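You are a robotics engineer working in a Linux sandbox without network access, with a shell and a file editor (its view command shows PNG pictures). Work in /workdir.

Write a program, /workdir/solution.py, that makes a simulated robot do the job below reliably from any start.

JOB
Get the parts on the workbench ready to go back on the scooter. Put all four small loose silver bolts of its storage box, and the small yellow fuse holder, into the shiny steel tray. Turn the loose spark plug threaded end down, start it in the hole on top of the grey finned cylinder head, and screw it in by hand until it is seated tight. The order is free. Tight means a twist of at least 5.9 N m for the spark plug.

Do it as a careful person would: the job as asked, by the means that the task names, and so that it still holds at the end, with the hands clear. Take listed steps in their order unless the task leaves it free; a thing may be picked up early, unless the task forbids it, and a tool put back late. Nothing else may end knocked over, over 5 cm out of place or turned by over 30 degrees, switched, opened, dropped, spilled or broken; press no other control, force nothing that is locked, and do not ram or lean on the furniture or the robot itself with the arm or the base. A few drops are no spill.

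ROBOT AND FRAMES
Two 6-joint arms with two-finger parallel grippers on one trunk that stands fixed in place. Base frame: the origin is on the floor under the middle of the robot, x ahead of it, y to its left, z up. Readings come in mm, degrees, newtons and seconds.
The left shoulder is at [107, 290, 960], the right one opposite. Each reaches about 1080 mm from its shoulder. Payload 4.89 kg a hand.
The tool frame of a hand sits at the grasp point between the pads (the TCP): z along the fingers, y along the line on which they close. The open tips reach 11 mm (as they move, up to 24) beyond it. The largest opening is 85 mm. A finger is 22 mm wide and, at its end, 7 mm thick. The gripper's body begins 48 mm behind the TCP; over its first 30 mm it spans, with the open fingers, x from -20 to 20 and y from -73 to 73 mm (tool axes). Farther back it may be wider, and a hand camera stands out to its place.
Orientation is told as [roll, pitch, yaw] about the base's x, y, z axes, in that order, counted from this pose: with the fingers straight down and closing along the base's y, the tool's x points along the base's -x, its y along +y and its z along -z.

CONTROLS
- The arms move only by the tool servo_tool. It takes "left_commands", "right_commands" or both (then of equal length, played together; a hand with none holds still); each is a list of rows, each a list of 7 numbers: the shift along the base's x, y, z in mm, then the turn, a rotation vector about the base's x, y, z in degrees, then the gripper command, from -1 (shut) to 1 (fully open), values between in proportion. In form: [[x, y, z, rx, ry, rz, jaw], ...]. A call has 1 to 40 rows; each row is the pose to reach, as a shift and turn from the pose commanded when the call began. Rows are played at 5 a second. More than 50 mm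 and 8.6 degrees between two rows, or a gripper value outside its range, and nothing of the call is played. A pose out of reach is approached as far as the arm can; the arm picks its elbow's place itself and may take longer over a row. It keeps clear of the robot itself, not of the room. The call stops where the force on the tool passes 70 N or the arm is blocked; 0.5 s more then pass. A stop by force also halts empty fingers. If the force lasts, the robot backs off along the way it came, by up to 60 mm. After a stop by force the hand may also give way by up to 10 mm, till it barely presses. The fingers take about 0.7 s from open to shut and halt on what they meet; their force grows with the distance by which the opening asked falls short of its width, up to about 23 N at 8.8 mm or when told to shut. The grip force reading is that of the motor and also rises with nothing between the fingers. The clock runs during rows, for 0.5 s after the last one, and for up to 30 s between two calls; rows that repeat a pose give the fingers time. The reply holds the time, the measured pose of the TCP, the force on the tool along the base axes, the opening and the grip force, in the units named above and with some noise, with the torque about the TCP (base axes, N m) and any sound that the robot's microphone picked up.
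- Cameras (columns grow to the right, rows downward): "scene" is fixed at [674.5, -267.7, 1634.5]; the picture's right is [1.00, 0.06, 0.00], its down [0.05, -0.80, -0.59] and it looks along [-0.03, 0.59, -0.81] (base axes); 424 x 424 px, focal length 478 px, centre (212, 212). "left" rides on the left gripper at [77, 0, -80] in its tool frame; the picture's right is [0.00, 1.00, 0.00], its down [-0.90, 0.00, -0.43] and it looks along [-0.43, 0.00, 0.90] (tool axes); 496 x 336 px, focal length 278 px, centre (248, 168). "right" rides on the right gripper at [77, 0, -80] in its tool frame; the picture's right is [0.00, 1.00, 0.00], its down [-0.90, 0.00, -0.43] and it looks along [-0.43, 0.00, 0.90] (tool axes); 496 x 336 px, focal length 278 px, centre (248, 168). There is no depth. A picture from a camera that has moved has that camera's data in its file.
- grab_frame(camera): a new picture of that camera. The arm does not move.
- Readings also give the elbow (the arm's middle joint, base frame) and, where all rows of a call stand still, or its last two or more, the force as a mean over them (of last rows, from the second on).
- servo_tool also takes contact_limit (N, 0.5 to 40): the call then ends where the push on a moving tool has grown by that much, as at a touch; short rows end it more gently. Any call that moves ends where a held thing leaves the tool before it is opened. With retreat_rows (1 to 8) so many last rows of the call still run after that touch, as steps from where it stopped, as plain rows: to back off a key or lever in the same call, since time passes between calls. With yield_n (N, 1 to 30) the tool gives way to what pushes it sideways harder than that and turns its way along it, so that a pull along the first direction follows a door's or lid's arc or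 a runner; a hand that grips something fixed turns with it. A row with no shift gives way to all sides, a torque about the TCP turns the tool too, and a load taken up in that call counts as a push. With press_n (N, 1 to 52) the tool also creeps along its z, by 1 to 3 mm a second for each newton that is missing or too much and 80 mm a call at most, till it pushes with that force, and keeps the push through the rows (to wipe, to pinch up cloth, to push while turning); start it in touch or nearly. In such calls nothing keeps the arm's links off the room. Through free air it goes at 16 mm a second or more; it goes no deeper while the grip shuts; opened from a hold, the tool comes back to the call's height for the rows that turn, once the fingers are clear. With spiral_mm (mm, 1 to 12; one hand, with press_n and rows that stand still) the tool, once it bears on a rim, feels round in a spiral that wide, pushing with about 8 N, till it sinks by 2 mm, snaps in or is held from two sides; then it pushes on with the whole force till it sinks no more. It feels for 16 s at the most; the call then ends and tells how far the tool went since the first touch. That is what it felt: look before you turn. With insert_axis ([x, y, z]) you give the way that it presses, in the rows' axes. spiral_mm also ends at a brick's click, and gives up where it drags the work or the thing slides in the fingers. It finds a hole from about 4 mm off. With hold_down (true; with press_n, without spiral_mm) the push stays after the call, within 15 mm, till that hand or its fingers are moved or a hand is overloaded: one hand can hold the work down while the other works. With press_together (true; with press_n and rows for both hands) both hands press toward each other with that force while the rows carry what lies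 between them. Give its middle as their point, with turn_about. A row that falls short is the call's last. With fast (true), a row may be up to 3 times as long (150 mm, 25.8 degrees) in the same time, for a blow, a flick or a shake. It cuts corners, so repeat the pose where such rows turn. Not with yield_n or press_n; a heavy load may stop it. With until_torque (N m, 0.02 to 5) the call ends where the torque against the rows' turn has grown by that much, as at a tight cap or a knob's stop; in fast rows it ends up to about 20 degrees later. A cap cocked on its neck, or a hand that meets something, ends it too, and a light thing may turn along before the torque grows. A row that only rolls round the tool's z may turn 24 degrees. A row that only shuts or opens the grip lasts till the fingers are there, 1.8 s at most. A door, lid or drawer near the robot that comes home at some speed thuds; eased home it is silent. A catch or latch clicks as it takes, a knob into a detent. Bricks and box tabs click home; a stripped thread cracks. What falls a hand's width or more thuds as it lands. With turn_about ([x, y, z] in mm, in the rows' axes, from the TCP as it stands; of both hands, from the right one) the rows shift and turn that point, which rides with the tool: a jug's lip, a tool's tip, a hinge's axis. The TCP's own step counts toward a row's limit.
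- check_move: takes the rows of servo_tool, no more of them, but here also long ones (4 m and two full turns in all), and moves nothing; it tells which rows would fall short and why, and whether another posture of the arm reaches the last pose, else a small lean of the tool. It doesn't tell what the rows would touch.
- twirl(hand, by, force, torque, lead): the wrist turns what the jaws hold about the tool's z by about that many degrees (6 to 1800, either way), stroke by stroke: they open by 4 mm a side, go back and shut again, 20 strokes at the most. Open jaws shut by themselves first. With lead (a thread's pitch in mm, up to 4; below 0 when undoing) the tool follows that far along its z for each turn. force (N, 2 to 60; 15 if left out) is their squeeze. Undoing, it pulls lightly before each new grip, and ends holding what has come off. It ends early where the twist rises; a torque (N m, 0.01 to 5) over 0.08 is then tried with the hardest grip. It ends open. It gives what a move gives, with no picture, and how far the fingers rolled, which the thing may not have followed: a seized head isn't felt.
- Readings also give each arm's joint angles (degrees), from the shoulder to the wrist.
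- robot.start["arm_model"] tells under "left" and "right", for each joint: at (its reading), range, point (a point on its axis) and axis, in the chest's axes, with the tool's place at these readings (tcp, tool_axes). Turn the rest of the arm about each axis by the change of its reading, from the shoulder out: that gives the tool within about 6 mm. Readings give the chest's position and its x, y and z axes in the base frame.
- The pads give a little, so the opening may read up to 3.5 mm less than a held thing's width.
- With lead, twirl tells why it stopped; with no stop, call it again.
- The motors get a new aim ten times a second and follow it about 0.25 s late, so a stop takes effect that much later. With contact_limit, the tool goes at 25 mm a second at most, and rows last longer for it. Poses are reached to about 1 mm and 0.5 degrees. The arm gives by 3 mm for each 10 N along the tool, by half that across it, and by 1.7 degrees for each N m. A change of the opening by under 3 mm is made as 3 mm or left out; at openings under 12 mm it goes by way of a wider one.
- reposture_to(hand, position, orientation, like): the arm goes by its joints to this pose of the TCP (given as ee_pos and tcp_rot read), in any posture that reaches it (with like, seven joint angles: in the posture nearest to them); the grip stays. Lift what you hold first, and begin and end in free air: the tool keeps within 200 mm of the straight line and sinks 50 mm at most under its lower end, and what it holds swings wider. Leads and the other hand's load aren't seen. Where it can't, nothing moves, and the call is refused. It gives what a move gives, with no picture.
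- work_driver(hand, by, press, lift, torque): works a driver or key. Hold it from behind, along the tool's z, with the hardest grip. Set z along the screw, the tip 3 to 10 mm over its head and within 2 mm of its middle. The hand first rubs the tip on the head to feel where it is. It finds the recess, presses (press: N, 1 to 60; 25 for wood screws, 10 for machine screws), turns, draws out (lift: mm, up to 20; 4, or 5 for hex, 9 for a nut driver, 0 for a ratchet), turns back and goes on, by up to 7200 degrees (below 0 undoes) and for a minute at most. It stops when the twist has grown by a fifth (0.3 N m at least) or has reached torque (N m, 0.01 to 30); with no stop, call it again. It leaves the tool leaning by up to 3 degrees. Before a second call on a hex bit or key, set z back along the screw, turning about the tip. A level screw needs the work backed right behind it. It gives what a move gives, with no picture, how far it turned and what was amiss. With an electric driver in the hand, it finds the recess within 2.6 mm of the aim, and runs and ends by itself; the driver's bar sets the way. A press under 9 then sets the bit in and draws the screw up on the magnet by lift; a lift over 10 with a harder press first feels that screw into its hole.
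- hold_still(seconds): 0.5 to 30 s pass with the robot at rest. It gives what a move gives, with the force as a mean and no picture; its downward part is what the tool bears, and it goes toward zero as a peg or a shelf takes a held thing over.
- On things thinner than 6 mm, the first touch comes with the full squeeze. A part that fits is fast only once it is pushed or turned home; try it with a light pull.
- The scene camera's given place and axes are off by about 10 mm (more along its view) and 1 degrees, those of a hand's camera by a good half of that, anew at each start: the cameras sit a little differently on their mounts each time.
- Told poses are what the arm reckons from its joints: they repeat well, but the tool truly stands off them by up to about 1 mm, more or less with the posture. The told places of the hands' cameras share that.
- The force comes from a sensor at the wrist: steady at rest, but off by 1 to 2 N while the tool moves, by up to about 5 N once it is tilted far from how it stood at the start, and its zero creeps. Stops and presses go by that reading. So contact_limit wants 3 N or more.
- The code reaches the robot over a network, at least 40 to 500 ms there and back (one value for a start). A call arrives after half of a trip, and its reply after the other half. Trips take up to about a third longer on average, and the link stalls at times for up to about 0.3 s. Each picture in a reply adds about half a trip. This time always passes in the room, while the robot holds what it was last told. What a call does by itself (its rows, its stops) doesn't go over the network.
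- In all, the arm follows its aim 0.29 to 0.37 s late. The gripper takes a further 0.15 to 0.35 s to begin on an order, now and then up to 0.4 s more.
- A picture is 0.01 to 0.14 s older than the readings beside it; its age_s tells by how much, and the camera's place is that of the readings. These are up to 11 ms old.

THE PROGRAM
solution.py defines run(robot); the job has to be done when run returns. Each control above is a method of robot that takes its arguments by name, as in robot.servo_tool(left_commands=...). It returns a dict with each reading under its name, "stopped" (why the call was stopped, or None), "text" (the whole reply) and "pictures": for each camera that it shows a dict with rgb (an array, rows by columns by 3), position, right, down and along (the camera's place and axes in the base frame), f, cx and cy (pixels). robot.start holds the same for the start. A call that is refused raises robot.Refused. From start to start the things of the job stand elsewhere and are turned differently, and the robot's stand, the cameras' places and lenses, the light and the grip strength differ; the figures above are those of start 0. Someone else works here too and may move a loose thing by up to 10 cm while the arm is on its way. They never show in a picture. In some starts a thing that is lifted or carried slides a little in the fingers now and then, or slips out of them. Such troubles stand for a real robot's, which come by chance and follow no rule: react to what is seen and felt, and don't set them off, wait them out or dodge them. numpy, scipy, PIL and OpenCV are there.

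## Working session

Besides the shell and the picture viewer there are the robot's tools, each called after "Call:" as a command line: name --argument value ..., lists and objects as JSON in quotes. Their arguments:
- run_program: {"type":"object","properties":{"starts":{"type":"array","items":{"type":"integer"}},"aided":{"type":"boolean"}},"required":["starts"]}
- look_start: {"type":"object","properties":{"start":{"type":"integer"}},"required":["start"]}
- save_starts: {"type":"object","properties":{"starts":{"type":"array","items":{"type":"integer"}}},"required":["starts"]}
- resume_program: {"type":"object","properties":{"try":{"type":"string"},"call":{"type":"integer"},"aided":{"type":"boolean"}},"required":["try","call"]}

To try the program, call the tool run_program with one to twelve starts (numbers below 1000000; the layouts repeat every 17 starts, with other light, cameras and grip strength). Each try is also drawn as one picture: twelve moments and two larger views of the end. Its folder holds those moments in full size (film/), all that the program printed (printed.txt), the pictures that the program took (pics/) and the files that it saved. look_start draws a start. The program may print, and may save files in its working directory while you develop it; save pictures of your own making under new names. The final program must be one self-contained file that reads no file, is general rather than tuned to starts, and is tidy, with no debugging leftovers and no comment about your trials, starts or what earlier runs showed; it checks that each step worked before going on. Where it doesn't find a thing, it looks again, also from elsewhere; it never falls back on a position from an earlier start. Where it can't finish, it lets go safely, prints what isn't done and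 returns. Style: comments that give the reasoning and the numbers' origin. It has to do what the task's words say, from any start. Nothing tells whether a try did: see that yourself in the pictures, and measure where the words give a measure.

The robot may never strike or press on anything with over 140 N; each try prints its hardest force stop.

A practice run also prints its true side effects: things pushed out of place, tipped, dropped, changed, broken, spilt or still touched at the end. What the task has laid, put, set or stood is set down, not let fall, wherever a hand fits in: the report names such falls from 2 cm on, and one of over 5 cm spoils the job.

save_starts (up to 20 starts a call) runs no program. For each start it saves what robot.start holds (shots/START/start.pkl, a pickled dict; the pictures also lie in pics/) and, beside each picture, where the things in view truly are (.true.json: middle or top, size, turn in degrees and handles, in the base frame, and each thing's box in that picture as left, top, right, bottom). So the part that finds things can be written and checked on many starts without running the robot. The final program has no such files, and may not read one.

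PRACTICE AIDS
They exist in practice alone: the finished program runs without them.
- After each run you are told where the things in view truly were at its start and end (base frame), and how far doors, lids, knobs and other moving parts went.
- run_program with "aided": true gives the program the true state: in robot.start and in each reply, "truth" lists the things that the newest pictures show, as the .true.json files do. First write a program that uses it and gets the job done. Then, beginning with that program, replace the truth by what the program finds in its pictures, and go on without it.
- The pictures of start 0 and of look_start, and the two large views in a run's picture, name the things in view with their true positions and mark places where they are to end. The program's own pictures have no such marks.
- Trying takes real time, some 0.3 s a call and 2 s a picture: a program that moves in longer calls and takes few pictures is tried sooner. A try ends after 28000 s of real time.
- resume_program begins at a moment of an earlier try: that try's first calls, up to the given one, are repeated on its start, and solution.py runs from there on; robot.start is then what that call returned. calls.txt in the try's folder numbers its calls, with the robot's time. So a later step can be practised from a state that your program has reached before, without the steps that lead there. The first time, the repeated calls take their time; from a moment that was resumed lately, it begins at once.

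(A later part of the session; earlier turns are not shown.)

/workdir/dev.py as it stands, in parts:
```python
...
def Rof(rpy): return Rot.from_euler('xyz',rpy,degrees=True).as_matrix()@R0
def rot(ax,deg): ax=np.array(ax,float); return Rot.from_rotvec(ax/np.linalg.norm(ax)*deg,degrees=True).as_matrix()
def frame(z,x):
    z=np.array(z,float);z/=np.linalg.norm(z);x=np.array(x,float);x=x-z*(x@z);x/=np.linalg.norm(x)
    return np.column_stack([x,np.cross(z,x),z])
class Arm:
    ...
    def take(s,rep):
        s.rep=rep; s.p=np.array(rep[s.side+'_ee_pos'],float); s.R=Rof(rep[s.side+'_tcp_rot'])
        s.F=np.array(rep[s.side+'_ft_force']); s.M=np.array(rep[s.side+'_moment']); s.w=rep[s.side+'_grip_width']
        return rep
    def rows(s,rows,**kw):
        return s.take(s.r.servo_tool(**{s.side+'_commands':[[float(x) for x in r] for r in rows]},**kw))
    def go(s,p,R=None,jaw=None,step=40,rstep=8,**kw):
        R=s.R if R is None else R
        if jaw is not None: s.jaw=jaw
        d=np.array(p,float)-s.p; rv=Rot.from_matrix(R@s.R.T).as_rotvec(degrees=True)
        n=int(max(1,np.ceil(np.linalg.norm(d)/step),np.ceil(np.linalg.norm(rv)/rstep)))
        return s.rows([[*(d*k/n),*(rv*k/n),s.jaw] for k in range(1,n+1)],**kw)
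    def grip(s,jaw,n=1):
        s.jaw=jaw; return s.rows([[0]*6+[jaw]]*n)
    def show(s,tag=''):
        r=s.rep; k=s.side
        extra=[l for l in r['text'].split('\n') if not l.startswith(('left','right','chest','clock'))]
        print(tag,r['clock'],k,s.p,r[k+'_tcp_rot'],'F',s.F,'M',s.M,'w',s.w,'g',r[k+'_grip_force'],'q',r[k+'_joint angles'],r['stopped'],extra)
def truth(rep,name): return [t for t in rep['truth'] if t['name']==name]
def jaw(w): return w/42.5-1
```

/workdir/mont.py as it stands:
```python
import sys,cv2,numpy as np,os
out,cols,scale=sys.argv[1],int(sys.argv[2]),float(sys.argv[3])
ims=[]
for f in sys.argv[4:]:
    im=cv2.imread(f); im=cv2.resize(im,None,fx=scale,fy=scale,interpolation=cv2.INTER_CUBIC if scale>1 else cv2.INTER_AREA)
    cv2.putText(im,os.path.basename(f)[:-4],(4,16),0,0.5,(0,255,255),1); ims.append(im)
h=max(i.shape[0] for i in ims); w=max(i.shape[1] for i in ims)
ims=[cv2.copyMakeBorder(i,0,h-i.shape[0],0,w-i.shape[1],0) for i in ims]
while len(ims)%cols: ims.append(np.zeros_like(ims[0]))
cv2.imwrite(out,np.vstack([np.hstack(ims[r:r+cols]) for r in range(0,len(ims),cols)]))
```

View /workdir/v/a.png

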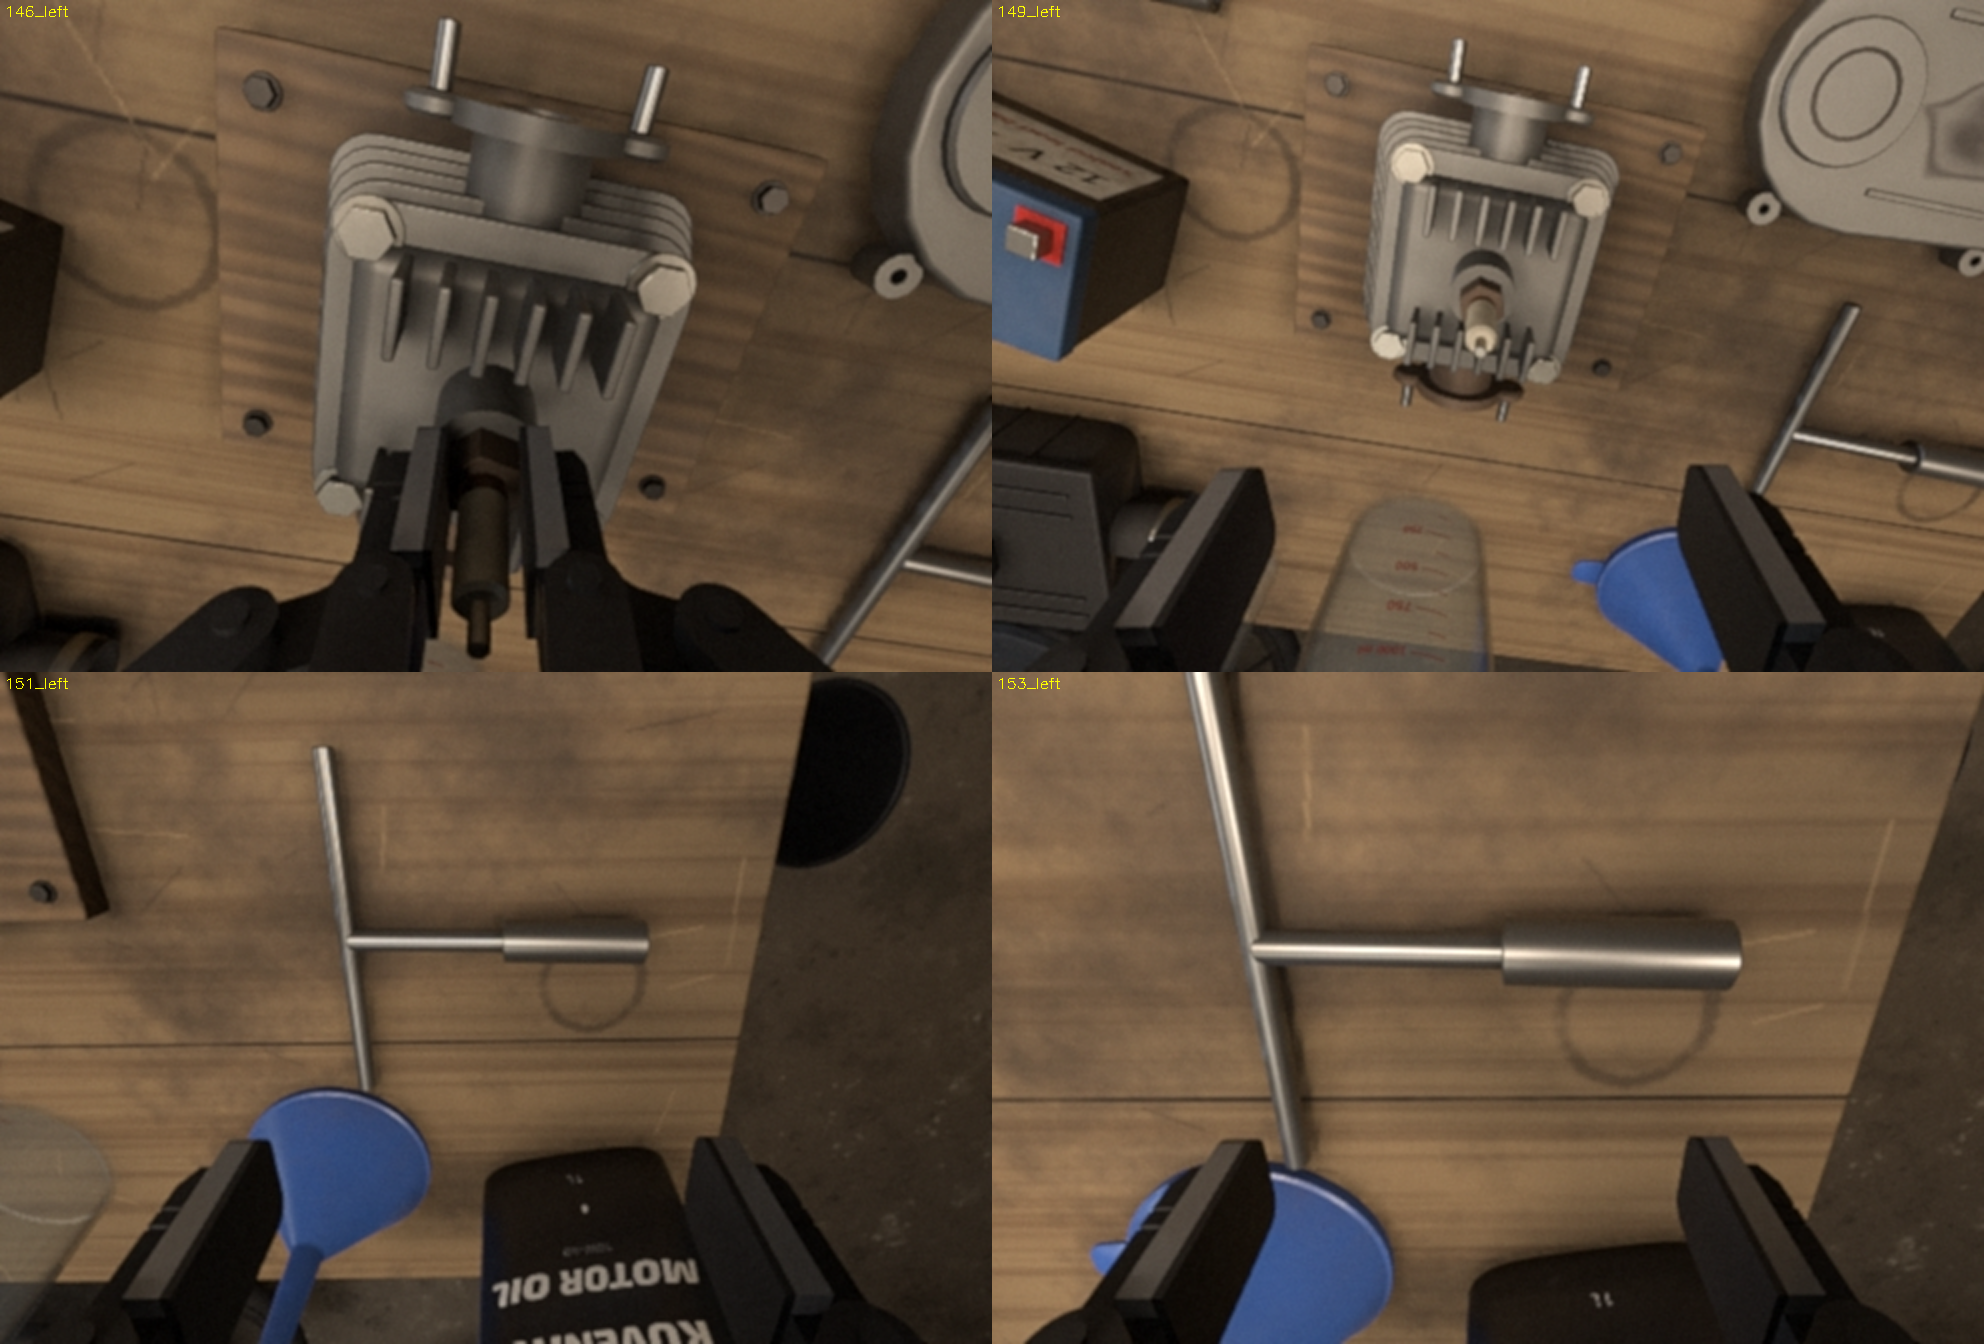

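View /workdir/v/b.png

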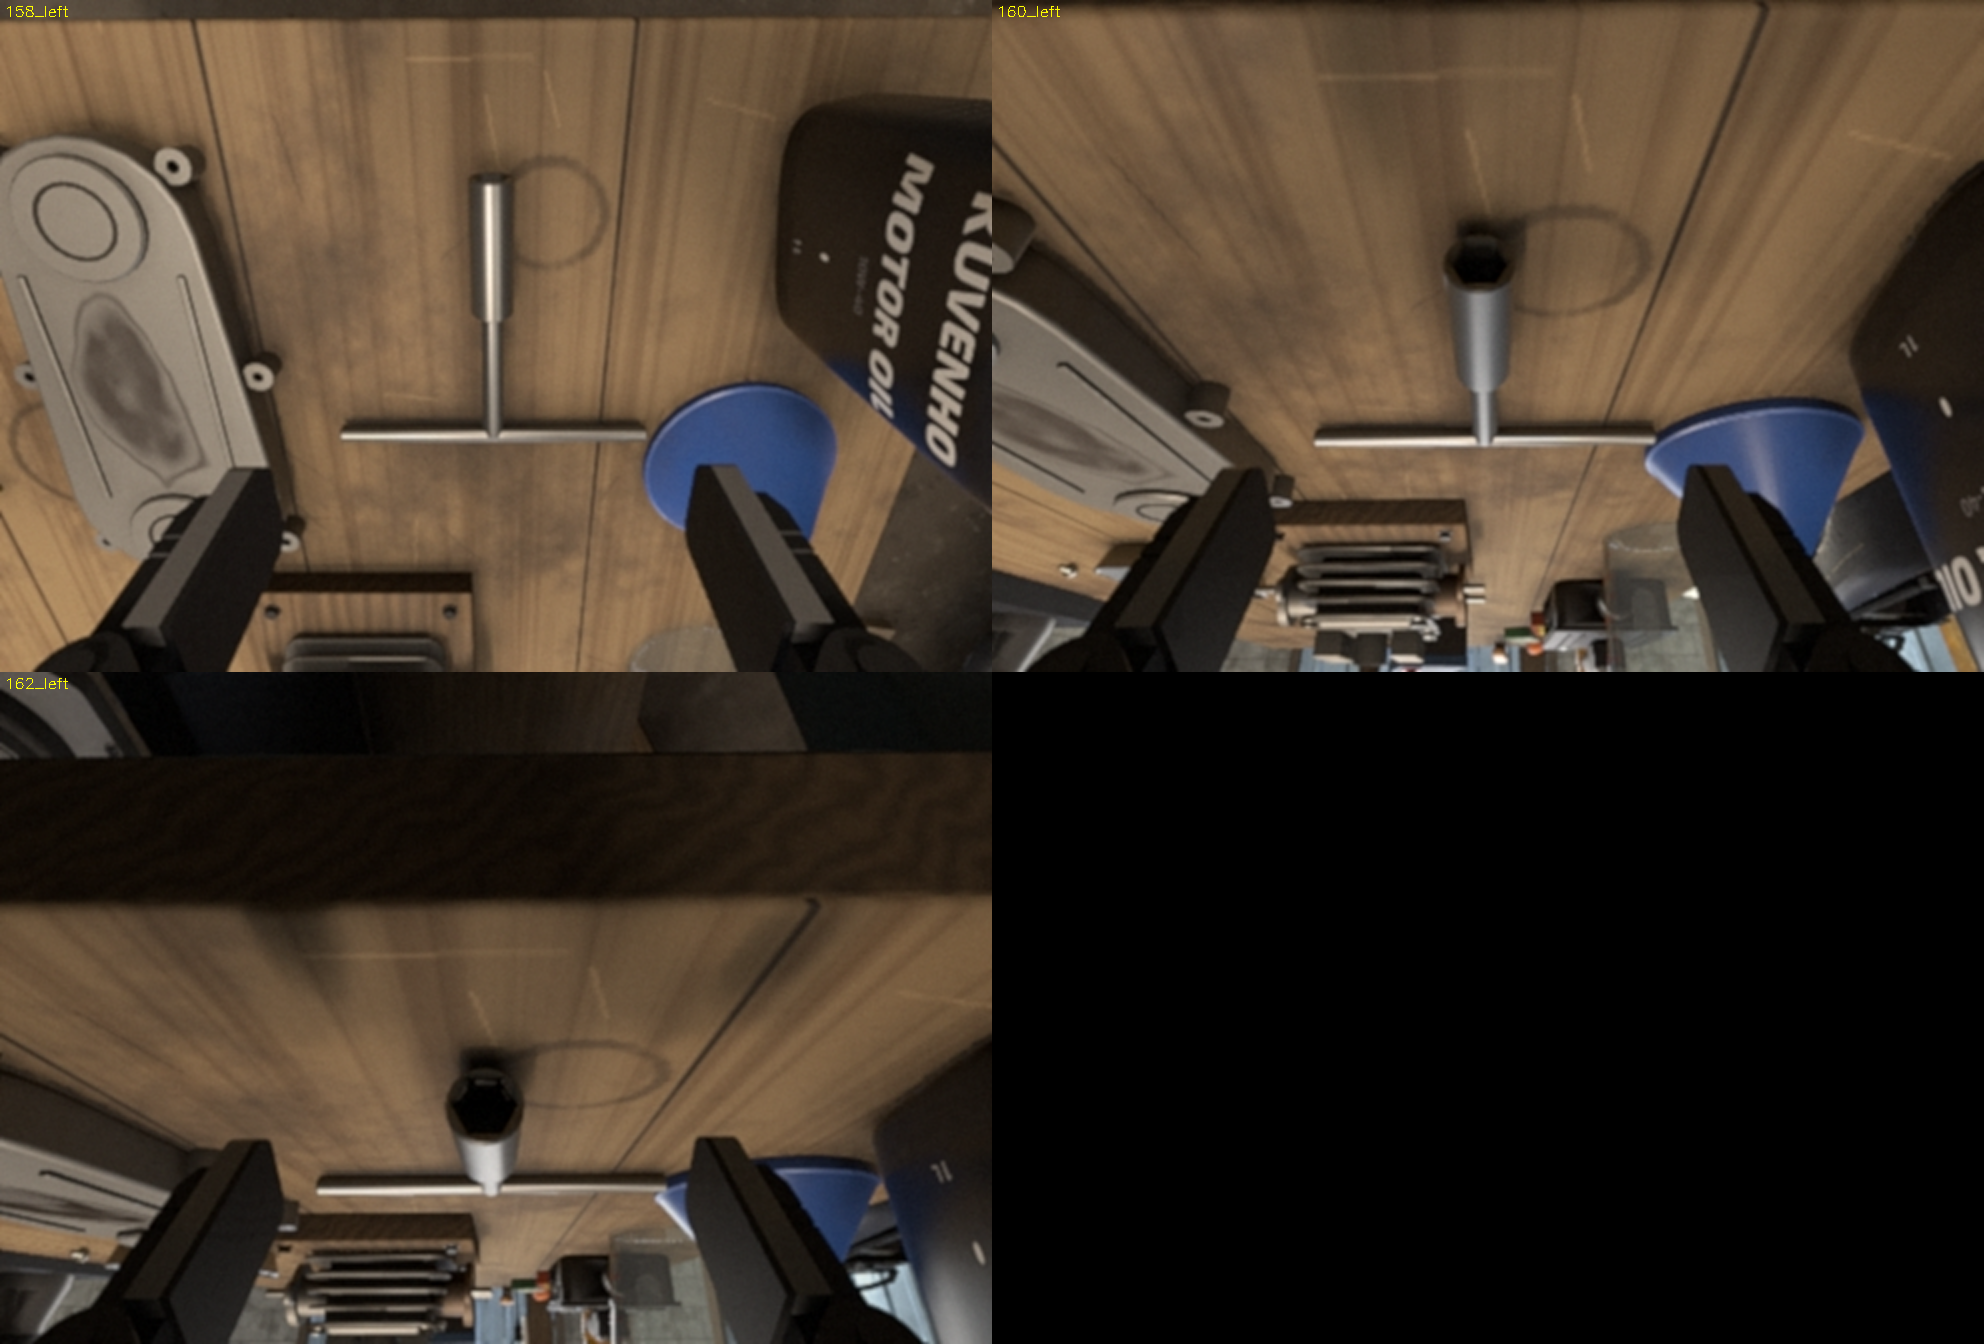

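```bash
cd /workdir; cat > solution.py <<'EOF'
import sys; sys.path.insert(0,'/workdir')
from dev import *
def tp(robot,cam='left'):
    r=robot.grab_frame(camera=cam)
    for n in ('spark plug','plug spanner'):
        t=truth(r,n);print('   ',n,[(a['centre'],a['yaw'],a['tilt'],a['foot_top_z']) for a in t])
    return t[0]
def run(robot):
    L=Arm(robot,'left',-1)
    L.grip(jaw(35))
    L.go(L.p+[0,0,100])
    a=np.radians(35)
    Rg=frame([0,np.sin(a),-np.cos(a)],[0,1,0])
    tip=np.array([840,345,807.5]); p=tip-Rg[:,2]*24
    L.go(p+[0,0,190],Rg)
    L.go(p+[0,0,20],Rg);
    L.go(p,Rg,step=10,contact_limit=5);L.show('down');tp(robot)
    L.grip(-1);L.show('grip')
    ax=np.array([0,np.cos(np.radians(4)),np.sin(np.radians(4))])
    mouth=L.R.T@(np.array([840,357,811])+77.5*ax-L.p); axl=L.R.T@ax
    L.go(L.p+[0,0,30]);L.take(robot.hold_still(seconds=1));L.show('lift');tp(robot)
    L.go(L.p+[0,0,120]);
    L.go([700,300,1000])
    Ri=rot([1,0,0],-94)@Rg
    L.go([700,300,1080],Ri);L.show();tp(robot)
    Ri=rot([0,0,1],77)@Ri
    L.go([650,200,1080],Ri);L.show()
    L.go(np.array([750,70,960])-Ri@mouth,Ri);L.show()
    L.go(np.array([750,70,950])-Ri@mouth,Ri);L.show();tp(robot);tp(robot,'scene')
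EOF
```

```text
(no output)
```

Call:
resume_program --try "007_start1" --call 121 --aided true

```text
start 1: the program ran to its end; ended at 475 s after 19 calls; force stops 0; side effects: plug spanner was pushed out of place; plug spanner is still touched; picture: runs/011_start1/film.png
truly, at the start (base frame, mm): box bolt middle [450.0, -107.0, 807.0], turned -93.0 degrees; parts tray middle [550.0, -20.0, 812.0], turned -90.0 degrees; box bolt middle [420.0, -27.0, 807.0], turned -96.0 degrees; box bolt middle [331.0, 251.0, 811.0], turned 37.0 degrees; box bolt middle [356.0, 1.0, 811.0], turned -106.0 degrees; fuse holder middle [517.0, 269.0, 806.0], turned 89.0 degrees; cylinder head middle [750.0, 70.0, 849.0], turned -90.0 degrees; drive case cover middle [650.0, 319.0, 813.0], turned -90.0 degrees; spark plug middle [516.0, 130.0, 808.0], turned -90.0 degrees; plug spanner middle [840.0, 357.0, 811.0], turned 0.0 degrees; scooter battery middle [770.0, -150.0, 850.0], turned -15.0 degrees; 8 mm T-wrench middle [665.0, -202.0, 806.0], turned 0.0 degrees
truly, at the end (base frame, mm): box bolt middle [450.0, -107.0, 807.0], turned -93.0 degrees; parts tray middle [550.0, -20.0, 812.0], turned -90.0 degrees; box bolt middle [420.0, -27.0, 807.0], turned -96.0 degrees; box bolt middle [331.0, 251.0, 811.0], turned 37.0 degrees; box bolt middle [356.0, 1.0, 811.0], turned -106.0 degrees; fuse holder middle [517.0, 269.0, 806.0], turned 89.0 degrees; cylinder head middle [750.0, 70.0, 849.0], turned -90.0 degrees; plug spanner middle [751.0, 71.0, 1027.0], turned 77.0 degrees; spark plug middle [750.0, 70.0, 912.0], turned 17.0 degrees; scooter battery middle [770.0, -150.0, 850.0], turned -15.0 degrees; measuring jug middle [990.0, 50.0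, 872.0], turned -90.0 degrees; drive case cover middle [650.0, 319.0, 813.0], turned -90.0 degrees; 8 mm T-wrench middle [665.0, -202.0, 806.0], turned 0.0 degrees; funnel middle [990.0, 250.0, 862.0], turned -90.0 degrees; air box lid middle [980.0, -220.0, 871.0], turned -90.0 degrees; air filter box middle [980.0, -200.0, 825.0], turned -90.0 degrees
down 457.1 left [840.3 332.4 827.2] [0.2, 35.0, -89.7] F [3.3 0.6 0.3] M [-0.15  0.38  0.29] w 35.1 g 0.0 q [6.7, 55.1, 0.0, 60.6, 110.9, 124.7, -81.5] None []
    spark plug [([750.0, 70.0, 912.0], 17.0, 0, [879.0, 945.0])]
    plug spanner [([840.0, 357.0, 811.0], 0.0, 94, [794.0, 827.0])]
grip 458.8 left [840.2 332.3 826.9] [0.1, 35.0, -89.7] F [2.9 0.6 0.4] M [-0.16  0.39  0.3 ] w 12.0 g 40.0 q [6.7, 55.1, 0.0, 60.6, 110.9, 124.7, -81.6] None []
lift 461.6 left [839.9 332.  857. ] [0.1, 35.0, -89.7] F [ 3.5  0.4 -2.6] M [-0.12  0.4   0.3 ] w 12.0 g 41.0 q [6.7, 53.1, 0.0, 59.6, 108.0, 124.7, -81.5] None []
    spark plug [([750.0, 70.0, 912.0], 17.0, 0, [879.0, 945.0])]
    plug spanner [([840.0, 357.0, 841.0], 0.0, 94, [824.0, 857.0])]
 468.2 left [ 700.8  299.7 1080.4] [0.0, -58.9, -89.9] F [-0.2  0.2 -3.8] M [ 0.02 -0.09  0.  ] w 12.0 g 40.9 q [-19.7, 22.9, 0.0, 81.5, 75.2, 36.3, -124.6] None []
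    spark plug [([750.0, 70.0, 912.0], 17.0, 0, [879.0, 945.0])]
    plug spanner [([701.0, 282.0, 1056.0], 0.0, 0, [979.0, 1134.0])]
 471.3 left [ 649.   200.2 1079.8] [0.0, -59.3, -13.1] F [ 6.8  3.9 -3.6] M [-0.31  0.4  -0.61] w 12.0 g 40.9 q [5.6, 8.0, 0.0, 124.1, 191.3, 83.5, -3.8] None []
 472.9 left [ 732.8   73.  1061. ] [0.0, -58.9, -13.2] F [ 6.2  4.1 -2.8] M [-0.32  0.45 -0.61] w 12.0 g 40.3 q [18.6, 25.4, 0.0, 102.9, 187.1, 94.7, 2.8] None []
 473.9 left [ 733.3   74.4 1051.2] [0.0, -58.9, -13.2] F [ 6.3  4.1 -2.8] M [-0.3   0.45 -0.59] w 12.0 g 40.8 q [18.4, 26.3, 0.0, 103.4, 188.5, 94.5, 2.7] None []
    spark plug [([750.0, 70.0, 912.0], 17.0, 0, [879.0, 945.0])]
    plug spanner [([751.0, 71.0, 1027.0], 77.0, 0, [949.0, 1105.0])]
    spark plug [([750.0, 70.0, 912.0], 17.0, 0, [879.0, 945.0])]
    plug spanner [([751.0, 71.0, 1027.0], 77.0, 0, [949.0, 1105.0])]
```

```bash
cd /workdir; P=runs/011_start1/pics; ls $P; python3 mont.py v/a.png 2 2 $(ls $P/*.png | tail -4); tail -2 runs/011_start1/calls.txt
```

```text
146_left.json
146_left.png
152_left.json
152_left.png
156_left.json
156_left.png
160_left.json
160_left.png
165_left.json
165_left.png
166_scene.json
166_scene.png
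139 474.1 s grab_frame
140 474.3 s grab_frame
```

View /workdir/v/a.png

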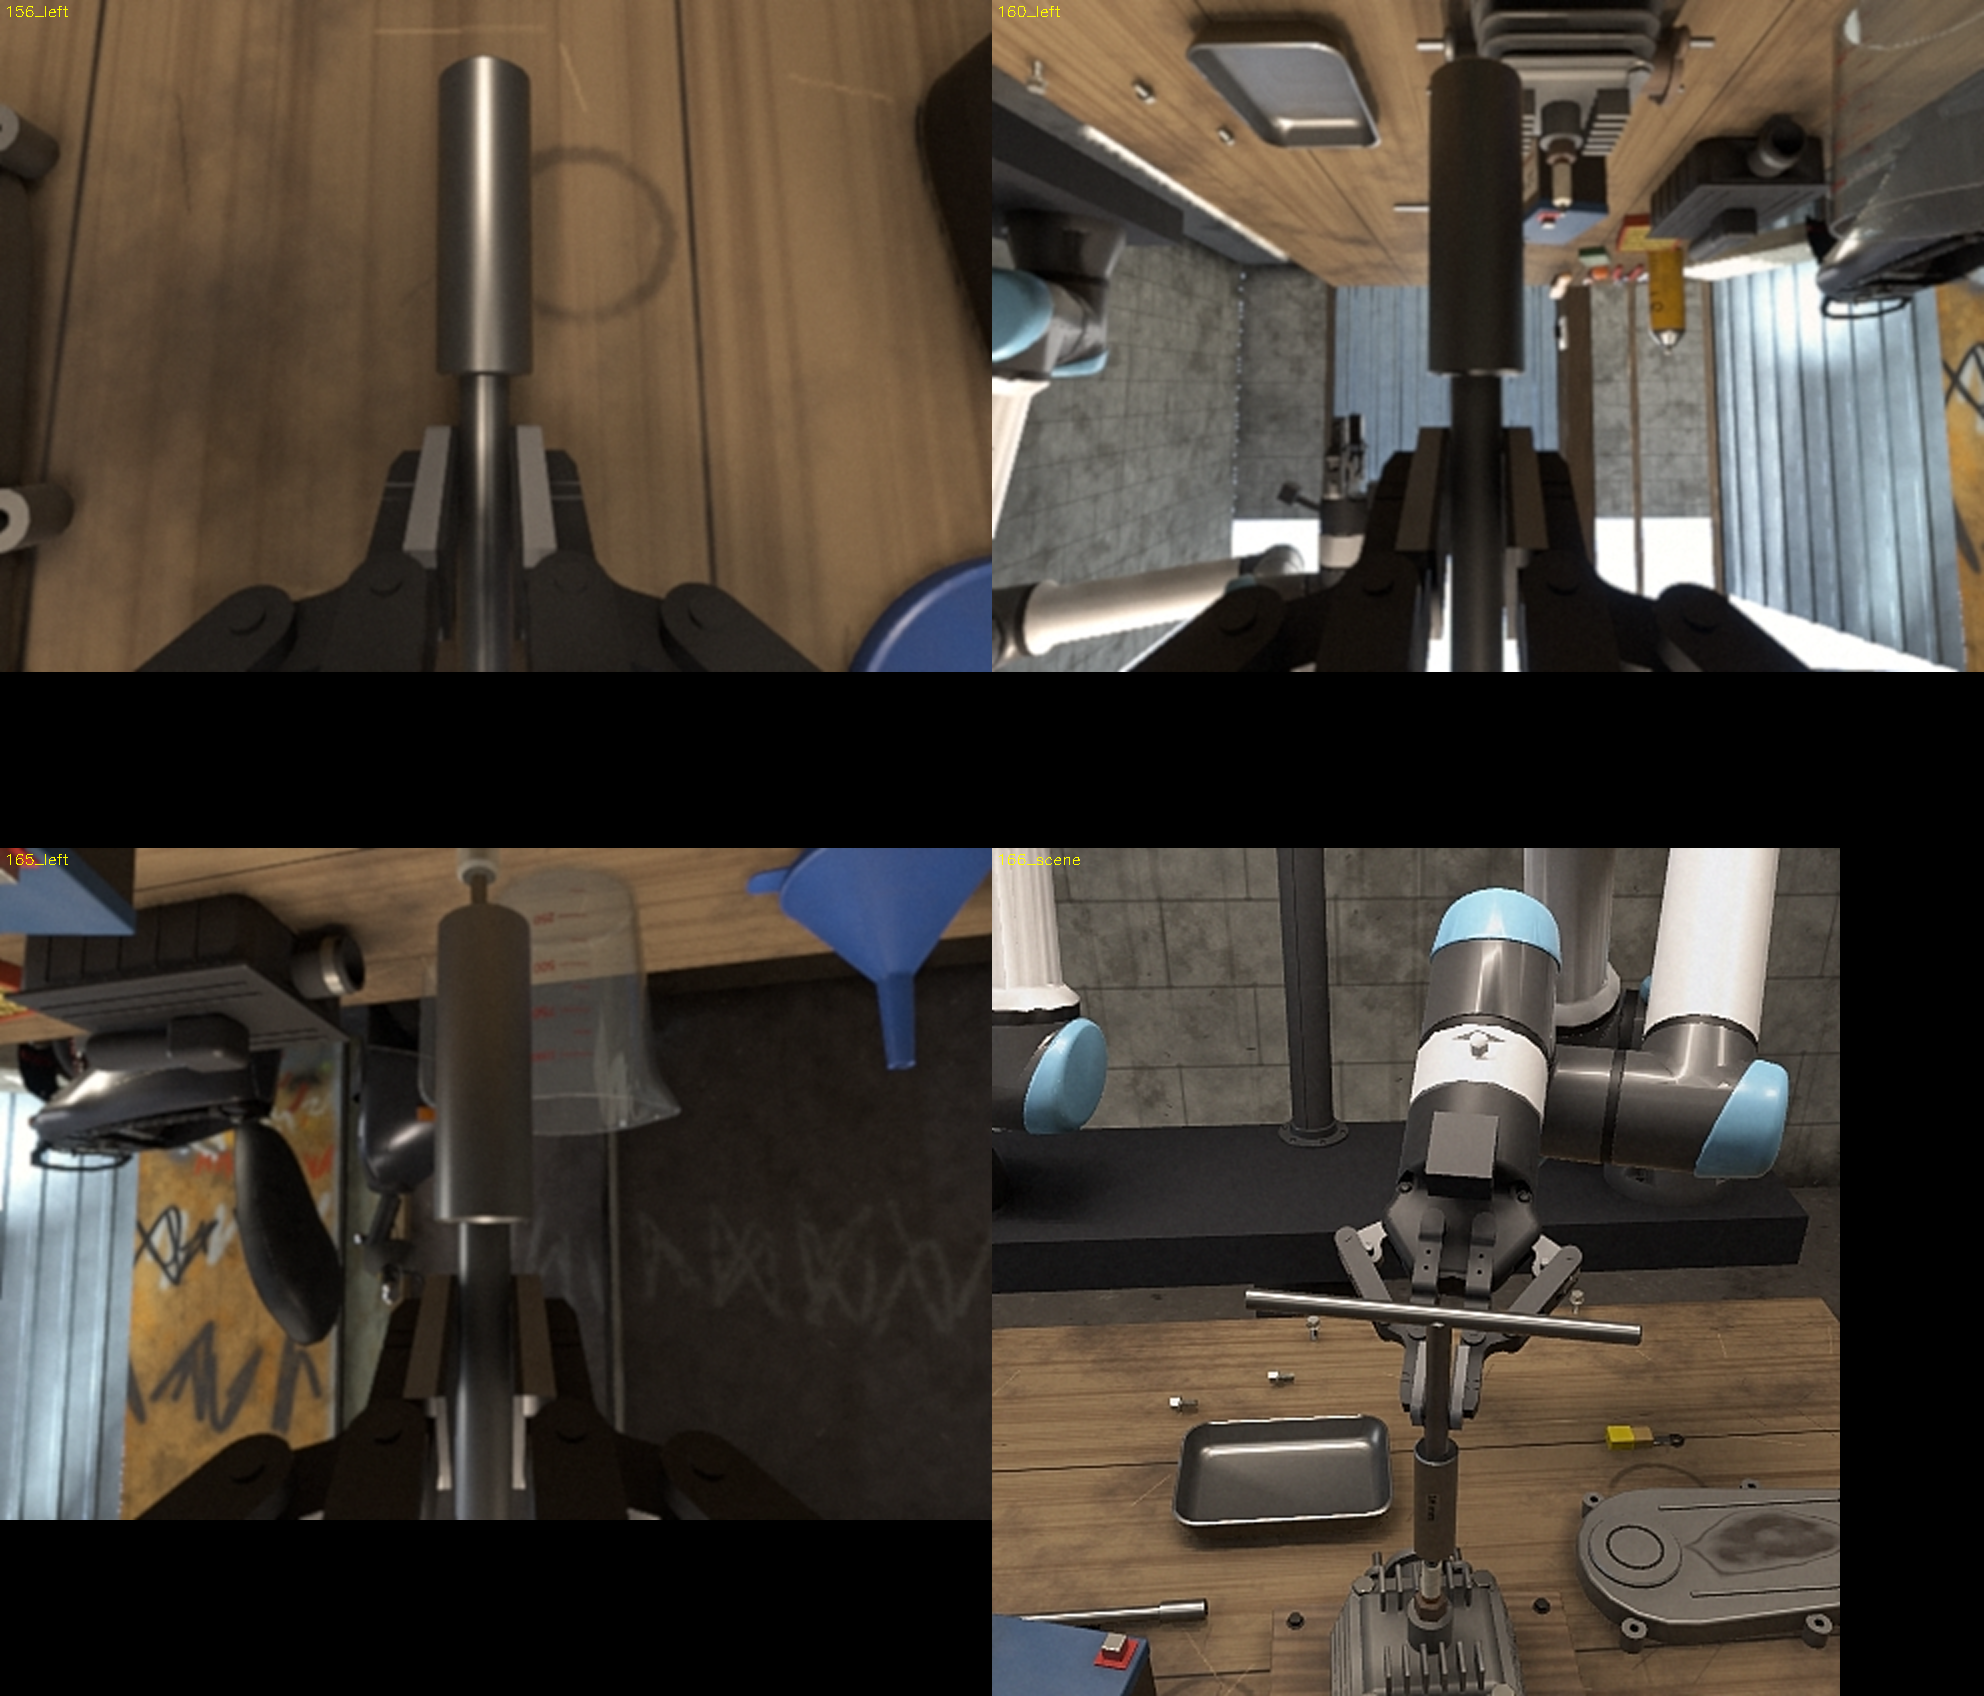

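```bash
cd /workdir; cat > solution.py <<'EOF'
import sys; sys.path.insert(0,'/workdir')
from dev import *
def tp(robot,cam='left'):
    r=robot.grab_frame(camera=cam)
    for n in ('spark plug','plug spanner'):
        t=truth(r,n);print('   ',n[:6],[(a['centre'],a['yaw'],a['tilt'],a['foot_top_z']) for a in t],end='')
    print()
    return t[0]
def sh(L,tag=''): print(tag,L.p,L.rep['left_tcp_rot'],'F',L.F,'M',L.M,L.w,(L.rep['stopped'] or '')[:60],[l for l in L.rep['text'].split('\n') if 'sound' in l or 'hear' in l])
def run(robot):
    L=Arm(robot,'left',-1)
    L.go(L.p+[-1,-1,0])
    L.go(L.p+[0,0,-56],step=3,contact_limit=6);sh(L,'down');t=tp(robot)
    if t['foot_top_z'][0]>902:
        for d in (4,-8,4):
            L.rows([[0,0,0,0,0,d*i/4,-1] for i in range(1,5)],turn_about=[float(v) for v in np.array([750,70,L.p[2]])-L.p],press_n=5,insert_axis=[0,0,-1]);sh(L,'wiggle');t=tp(robot)
            if t['foot_top_z'][0]<902: break
    L.grip(jaw(40));sh(L,'open');t=tp(robot)
    L.go(L.p-L.R[:,2]*70);
    L.go(L.p+[0,0,70],jaw=1);
    yaw=t['yaw']-90-35+5
    yaw=t['yaw']-90+35
    L.go([750,70,1120],Rof([0,0,yaw]));sh(L);t=tp(robot)
    z=t['foot_top_z'][1]-5
    L.go([750,70,z+1],step=10,contact_limit=5);sh(L);t=tp(robot);tp(robot,'scene')
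    for k in range(30):
        L.rows([[0,0,0,0,0,-1.5,1],[0,0,0,0,0,-3,1],[0,0,0,0,0,-3,1],[0,0,0,0,0,-3,1]]);sh(L)
        if k%3==0: tp(robot)
        if abs(L.M[2])>6.5 or L.rep['stopped']: break
    tp(robot);tp(robot,'scene')
EOF
```

```text
(no output)
```

Call:
resume_program --try "011_start1" --call 140 --aided true

```text
start 1: the program ran to its end; ended at 551 s after 54 calls; force stops 0; side effects: none; picture: runs/012_start1/film.png
truly, at the start (base frame, mm): box bolt middle [450.0, -107.0, 807.0], turned -93.0 degrees; parts tray middle [550.0, -20.0, 812.0], turned -90.0 degrees; box bolt middle [420.0, -27.0, 807.0], turned -96.0 degrees; box bolt middle [331.0, 251.0, 811.0], turned 37.0 degrees; box bolt middle [356.0, 1.0, 811.0], turned -106.0 degrees; fuse holder middle [517.0, 269.0, 806.0], turned 89.0 degrees; cylinder head middle [750.0, 70.0, 849.0], turned -90.0 degrees; drive case cover middle [650.0, 319.0, 813.0], turned -90.0 degrees; spark plug middle [516.0, 130.0, 808.0], turned -90.0 degrees; plug spanner middle [840.0, 357.0, 811.0], turned 0.0 degrees; scooter battery middle [770.0, -150.0, 850.0], turned -15.0 degrees; 8 mm T-wrench middle [665.0, -202.0, 806.0], turned 0.0 degrees
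truly, at the end (base frame, mm): box bolt middle [450.0, -107.0, 807.0], turned -93.0 degrees; parts tray middle [550.0, -20.0, 812.0], turned -90.0 degrees; box bolt middle [420.0, -27.0, 807.0], turned -96.0 degrees; box bolt middle [331.0, 251.0, 811.0], turned 37.0 degrees; box bolt middle [356.0, 1.0, 811.0], turned -106.0 degrees; fuse holder middle [517.0, 269.0, 806.0], turned 89.0 degrees; cylinder head middle [750.0, 70.0, 849.0], turned -90.0 degrees; spark plug middle [750.0, 70.0, 912.0], turned 17.0 degrees; scooter battery middle [770.0, -150.0, 850.0], turned -15.0 degrees; drive case cover middle [650.0, 319.0, 813.0], turned -90.0 degrees; plug spanner middle [841.0, 363.0, 811.0], turned 0.0 degrees; 8 mm T-wrench middle [665.0, -202.0, 806.0], turned 0.0 degrees; air box lid middle [980.0, -220.0, 871.0], turned -90.0 degrees; air filter box middle [980.0, -200.0, 825.0], turned -90.0 degrees
spark  [([750.0, 70.0, 912.0], 17.0, 0, [879.0, 945.0])]    plug s [([841.0, 363.0, 811.0], 0.0, 94, [794.0, 827.0])]
 [749.9  69.9 905.2] [-0.1, 0.1, -97.0] F [ 0.7 -0.2  0.1] M [ 0.03  0.09 -0.01] 85.3  []
 [749.9  69.9 905.2] [-0.1, 0.1, -100.0] F [ 0.6 -0.1  0.2] M [0.02 0.09 0.01] 85.3  []
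 [749.9  69.9 905.2] [-0.1, 0.1, -103.0] F [ 0.5 -0.2  0. ] M [0.02 0.07 0.  ] 85.3  []
    spark  [([750.0, 70.0, 912.0], 17.0, 0, [879.0, 945.0])]    plug s [([841.0, 363.0, 811.0], 0.0, 94, [794.0, 827.0])]
 [749.8  69.9 905.2] [-0.1, 0.1, -106.0] F [ 0.6 -0.4  0.2] M [0.04 0.09 0.  ] 85.3  []
 [749.9  70.6 905.2] [-0.1, 0.1, -109.0] F [ 0.8 -0.2  0. ] M [ 0.04  0.12 -0.01] 85.3  []
 [749.9  70.6 905.2] [-0.1, 0.1, -111.9] F [ 0.6 -0.1  0. ] M [ 0.03  0.1  -0.01] 85.3  []
    spark  [([750.0, 70.0, 912.0], 17.0, 0, [879.0, 945.0])]    plug s [([841.0, 363.0, 811.0], 0.0, 94, [794.0, 827.0])]
 [749.9  70.5 905.2] [-0.1, 0.0, -114.9] F [ 0.4  0.  -0.1] M [-0.01  0.05 -0.01] 85.3  []
 [749.8  70.5 905.2] [-0.1, 0.0, -118.0] F [0.7 0.  0.1] M [ 0.01  0.11 -0.01] 85.3  []
 [749.8  70.5 905.3] [-0.1, 0.0, -120.9] F [ 0.9 -0.2 -0.1] M [ 0.03  0.13 -0.01] 85.3  []
    spark  [([750.0, 70.0, 912.0], 17.0, 0, [879.0, 945.0])]    plug s [([841.0, 363.0, 811.0], 0.0, 94, [794.0, 827.0])]
 [749.8  70.4 905.3] [-0.1, 0.0, -123.9] F [ 0.3 -0.2  0.2] M [ 0.03  0.04 -0.01] 85.3  []
 [749.8  70.4 905.3] [-0.1, 0.0, -126.9] F [ 0.5  0.1 -0.2] M [-0.01  0.06 -0.01] 85.3  []
 [749.8  70.4 905.3] [-0.1, 0.0, -130.1] F [ 0.9  0.  -0.2] M [ 0.01  0.12 -0.01] 85.3  []
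    spark  [([750.0, 70.0, 912.0], 17.0, 0, [879.0, 945.0])]    plug s [([841.0, 363.0, 811.0], 0.0, 94, [794.0, 827.0])]
 [749.8  70.4 905.3] [-0.1, 0.0, -133.3] F [ 0.6 -0.4 -0.1] M [ 0.05  0.08 -0.01] 85.3  []
 [749.7  70.3 905.3] [-0.1, 0.0, -136.3] F [ 0.5 -0.1 -0.2] M [ 0.01  0.06 -0.01] 85.3  []
 [749.7  70.3 905.3] [-0.1, 0.0, -139.2] F [ 0.6  0.  -0.1] M [0.   0.08 0.  ] 85.3  []
    spark  [([750.0, 70.0, 912.0], 17.0, 0, [879.0, 945.0])]    plug s [([841.0, 363.0, 811.0], 0.0, 94, [794.0, 827.0])]
 [749.7  70.3 905.3] [-0.1, 0.0, -142.1] F [ 0.5 -0.1 -0.1] M [0.02 0.06 0.  ] 85.3  []
 [749.7  70.2 905.4] [-0.1, 0.0, -145.1] F [ 0.7 -0.2 -0.1] M [ 0.04  0.11 -0.01] 85.3  []
    spark  [([750.0, 70.0, 912.0], 17.0, 0, [879.0, 945.0])]    plug s [([841.0, 363.0, 811.0], 0.0, 94, [794.0, 827.0])]
    spark  [([750.0, 70.0, 912.0], 17.0, 0, [879.0, 945.0])]    plug s [([841.0, 363.0, 811.0], 0.0, 94, [794.0, 827.0])]
```

```bash
cd /workdir; head -14 runs/012_start1/printed.txt; sed -n 138,150p runs/012_start1/calls.txt; P=runs/012_start1/pics; ls $P | head -20; python3 mont.py v/a.png 3 1.3 $(ls $P/*.png | head -6)
```

```text
down [732.  73. 995.] [0.1, -58.9, -12.9] F [6.6 4.4 0.7] M [-0.33  0.48 -0.63] 0.0  []
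    spark  [([750.0, 70.0, 912.0], 17.0, 0, [879.0, 945.0])]    plug s [([841.0, 363.0, 811.0], 0.0, 94, [794.0, 827.0])]
open [732.   72.9 994.9] [0.1, -58.9, -12.4] F [6.7 4.3 0.4] M [-0.32  0.44 -0.62] 40.0  []
    spark  [([750.0, 70.0, 912.0], 17.0, 0, [879.0, 945.0])]    plug s [([841.0, 363.0, 811.0], 0.0, 94, [794.0, 827.0])]
 [ 749.7   69.9 1120.7] [0.0, 0.1, -55.2] F [0.1 0.  0.1] M [ 0.    0.02 -0.01] 85.3  []
    spark  [([750.0, 70.0, 912.0], 17.0, 0, [879.0, 945.0])]    plug s [([841.0, 363.0, 811.0], 0.0, 94, [794.0, 827.0])]
 [750.1  70.3 905.1] [0.0, 0.1, -55.1] F [-0.2 -0.3  1.7] M [0.06 0.02 0.01] 85.3 stopped in row 23 (left hand): the force on the tool changed []
    spark  [([750.0, 70.0, 912.0], 17.0, 0, [879.0, 945.0])]    plug s [([841.0, 363.0, 811.0], 0.0, 94, [794.0, 827.0])]
    spark  [([750.0, 70.0, 912.0], 17.0, 0, [879.0, 945.0])]    plug s [([841.0, 363.0, 811.0], 0.0, 94, [794.0, 827.0])]
 [750.1  70.3 905.1] [0.0, 0.1, -58.0] F [ 0.4 -0.5  0.2] M [ 0.08  0.05 -0.01] 85.3  []
    spark  [([750.0, 70.0, 912.0], 17.0, 0, [879.0, 945.0])]    plug s [([841.0, 363.0, 811.0], 0.0, 94, [794.0, 827.0])]
 [750.1  70.3 905.1] [0.0, 0.1, -60.9] F [ 0.2 -0.1  0.1] M [ 0.01  0.04 -0.01] 85.3  []
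 [750.   70.3 905.1] [0.0, 0.1, -64.0] F [0.6 0.1 0. ] M [-0.02  0.08  0.  ] 85.3  []
 [750.   70.3 905.1] [0.0, 0.1, -67.1] F [ 0.8 -0.3  0.3] M [ 0.04  0.11 -0.01] 85.3  []
138 473.9 s servo_tool
139 474.1 s grab_frame
140 474.4 s grab_frame
141 475.5 s servo_tool
142 480.1 s servo_tool
143 480.3 s grab_frame
144 482.2 s servo_tool
145 482.4 s grab_frame
146 483.9 s servo_tool
147 485.7 s servo_tool
148 488.5 s servo_tool
149 488.7 s grab_frame
150 498.6 s servo_tool
167_scene.json
167_scene.png
170_left.json
170_left.png
172_left.json
172_left.png
176_left.json
176_left.png
178_left.json
178_left.png
179_scene.json
179_scene.png
181_left.json
181_left.png
185_left.json
185_left.png
189_left.json
189_left.png
193_left.json
193_left.png
```

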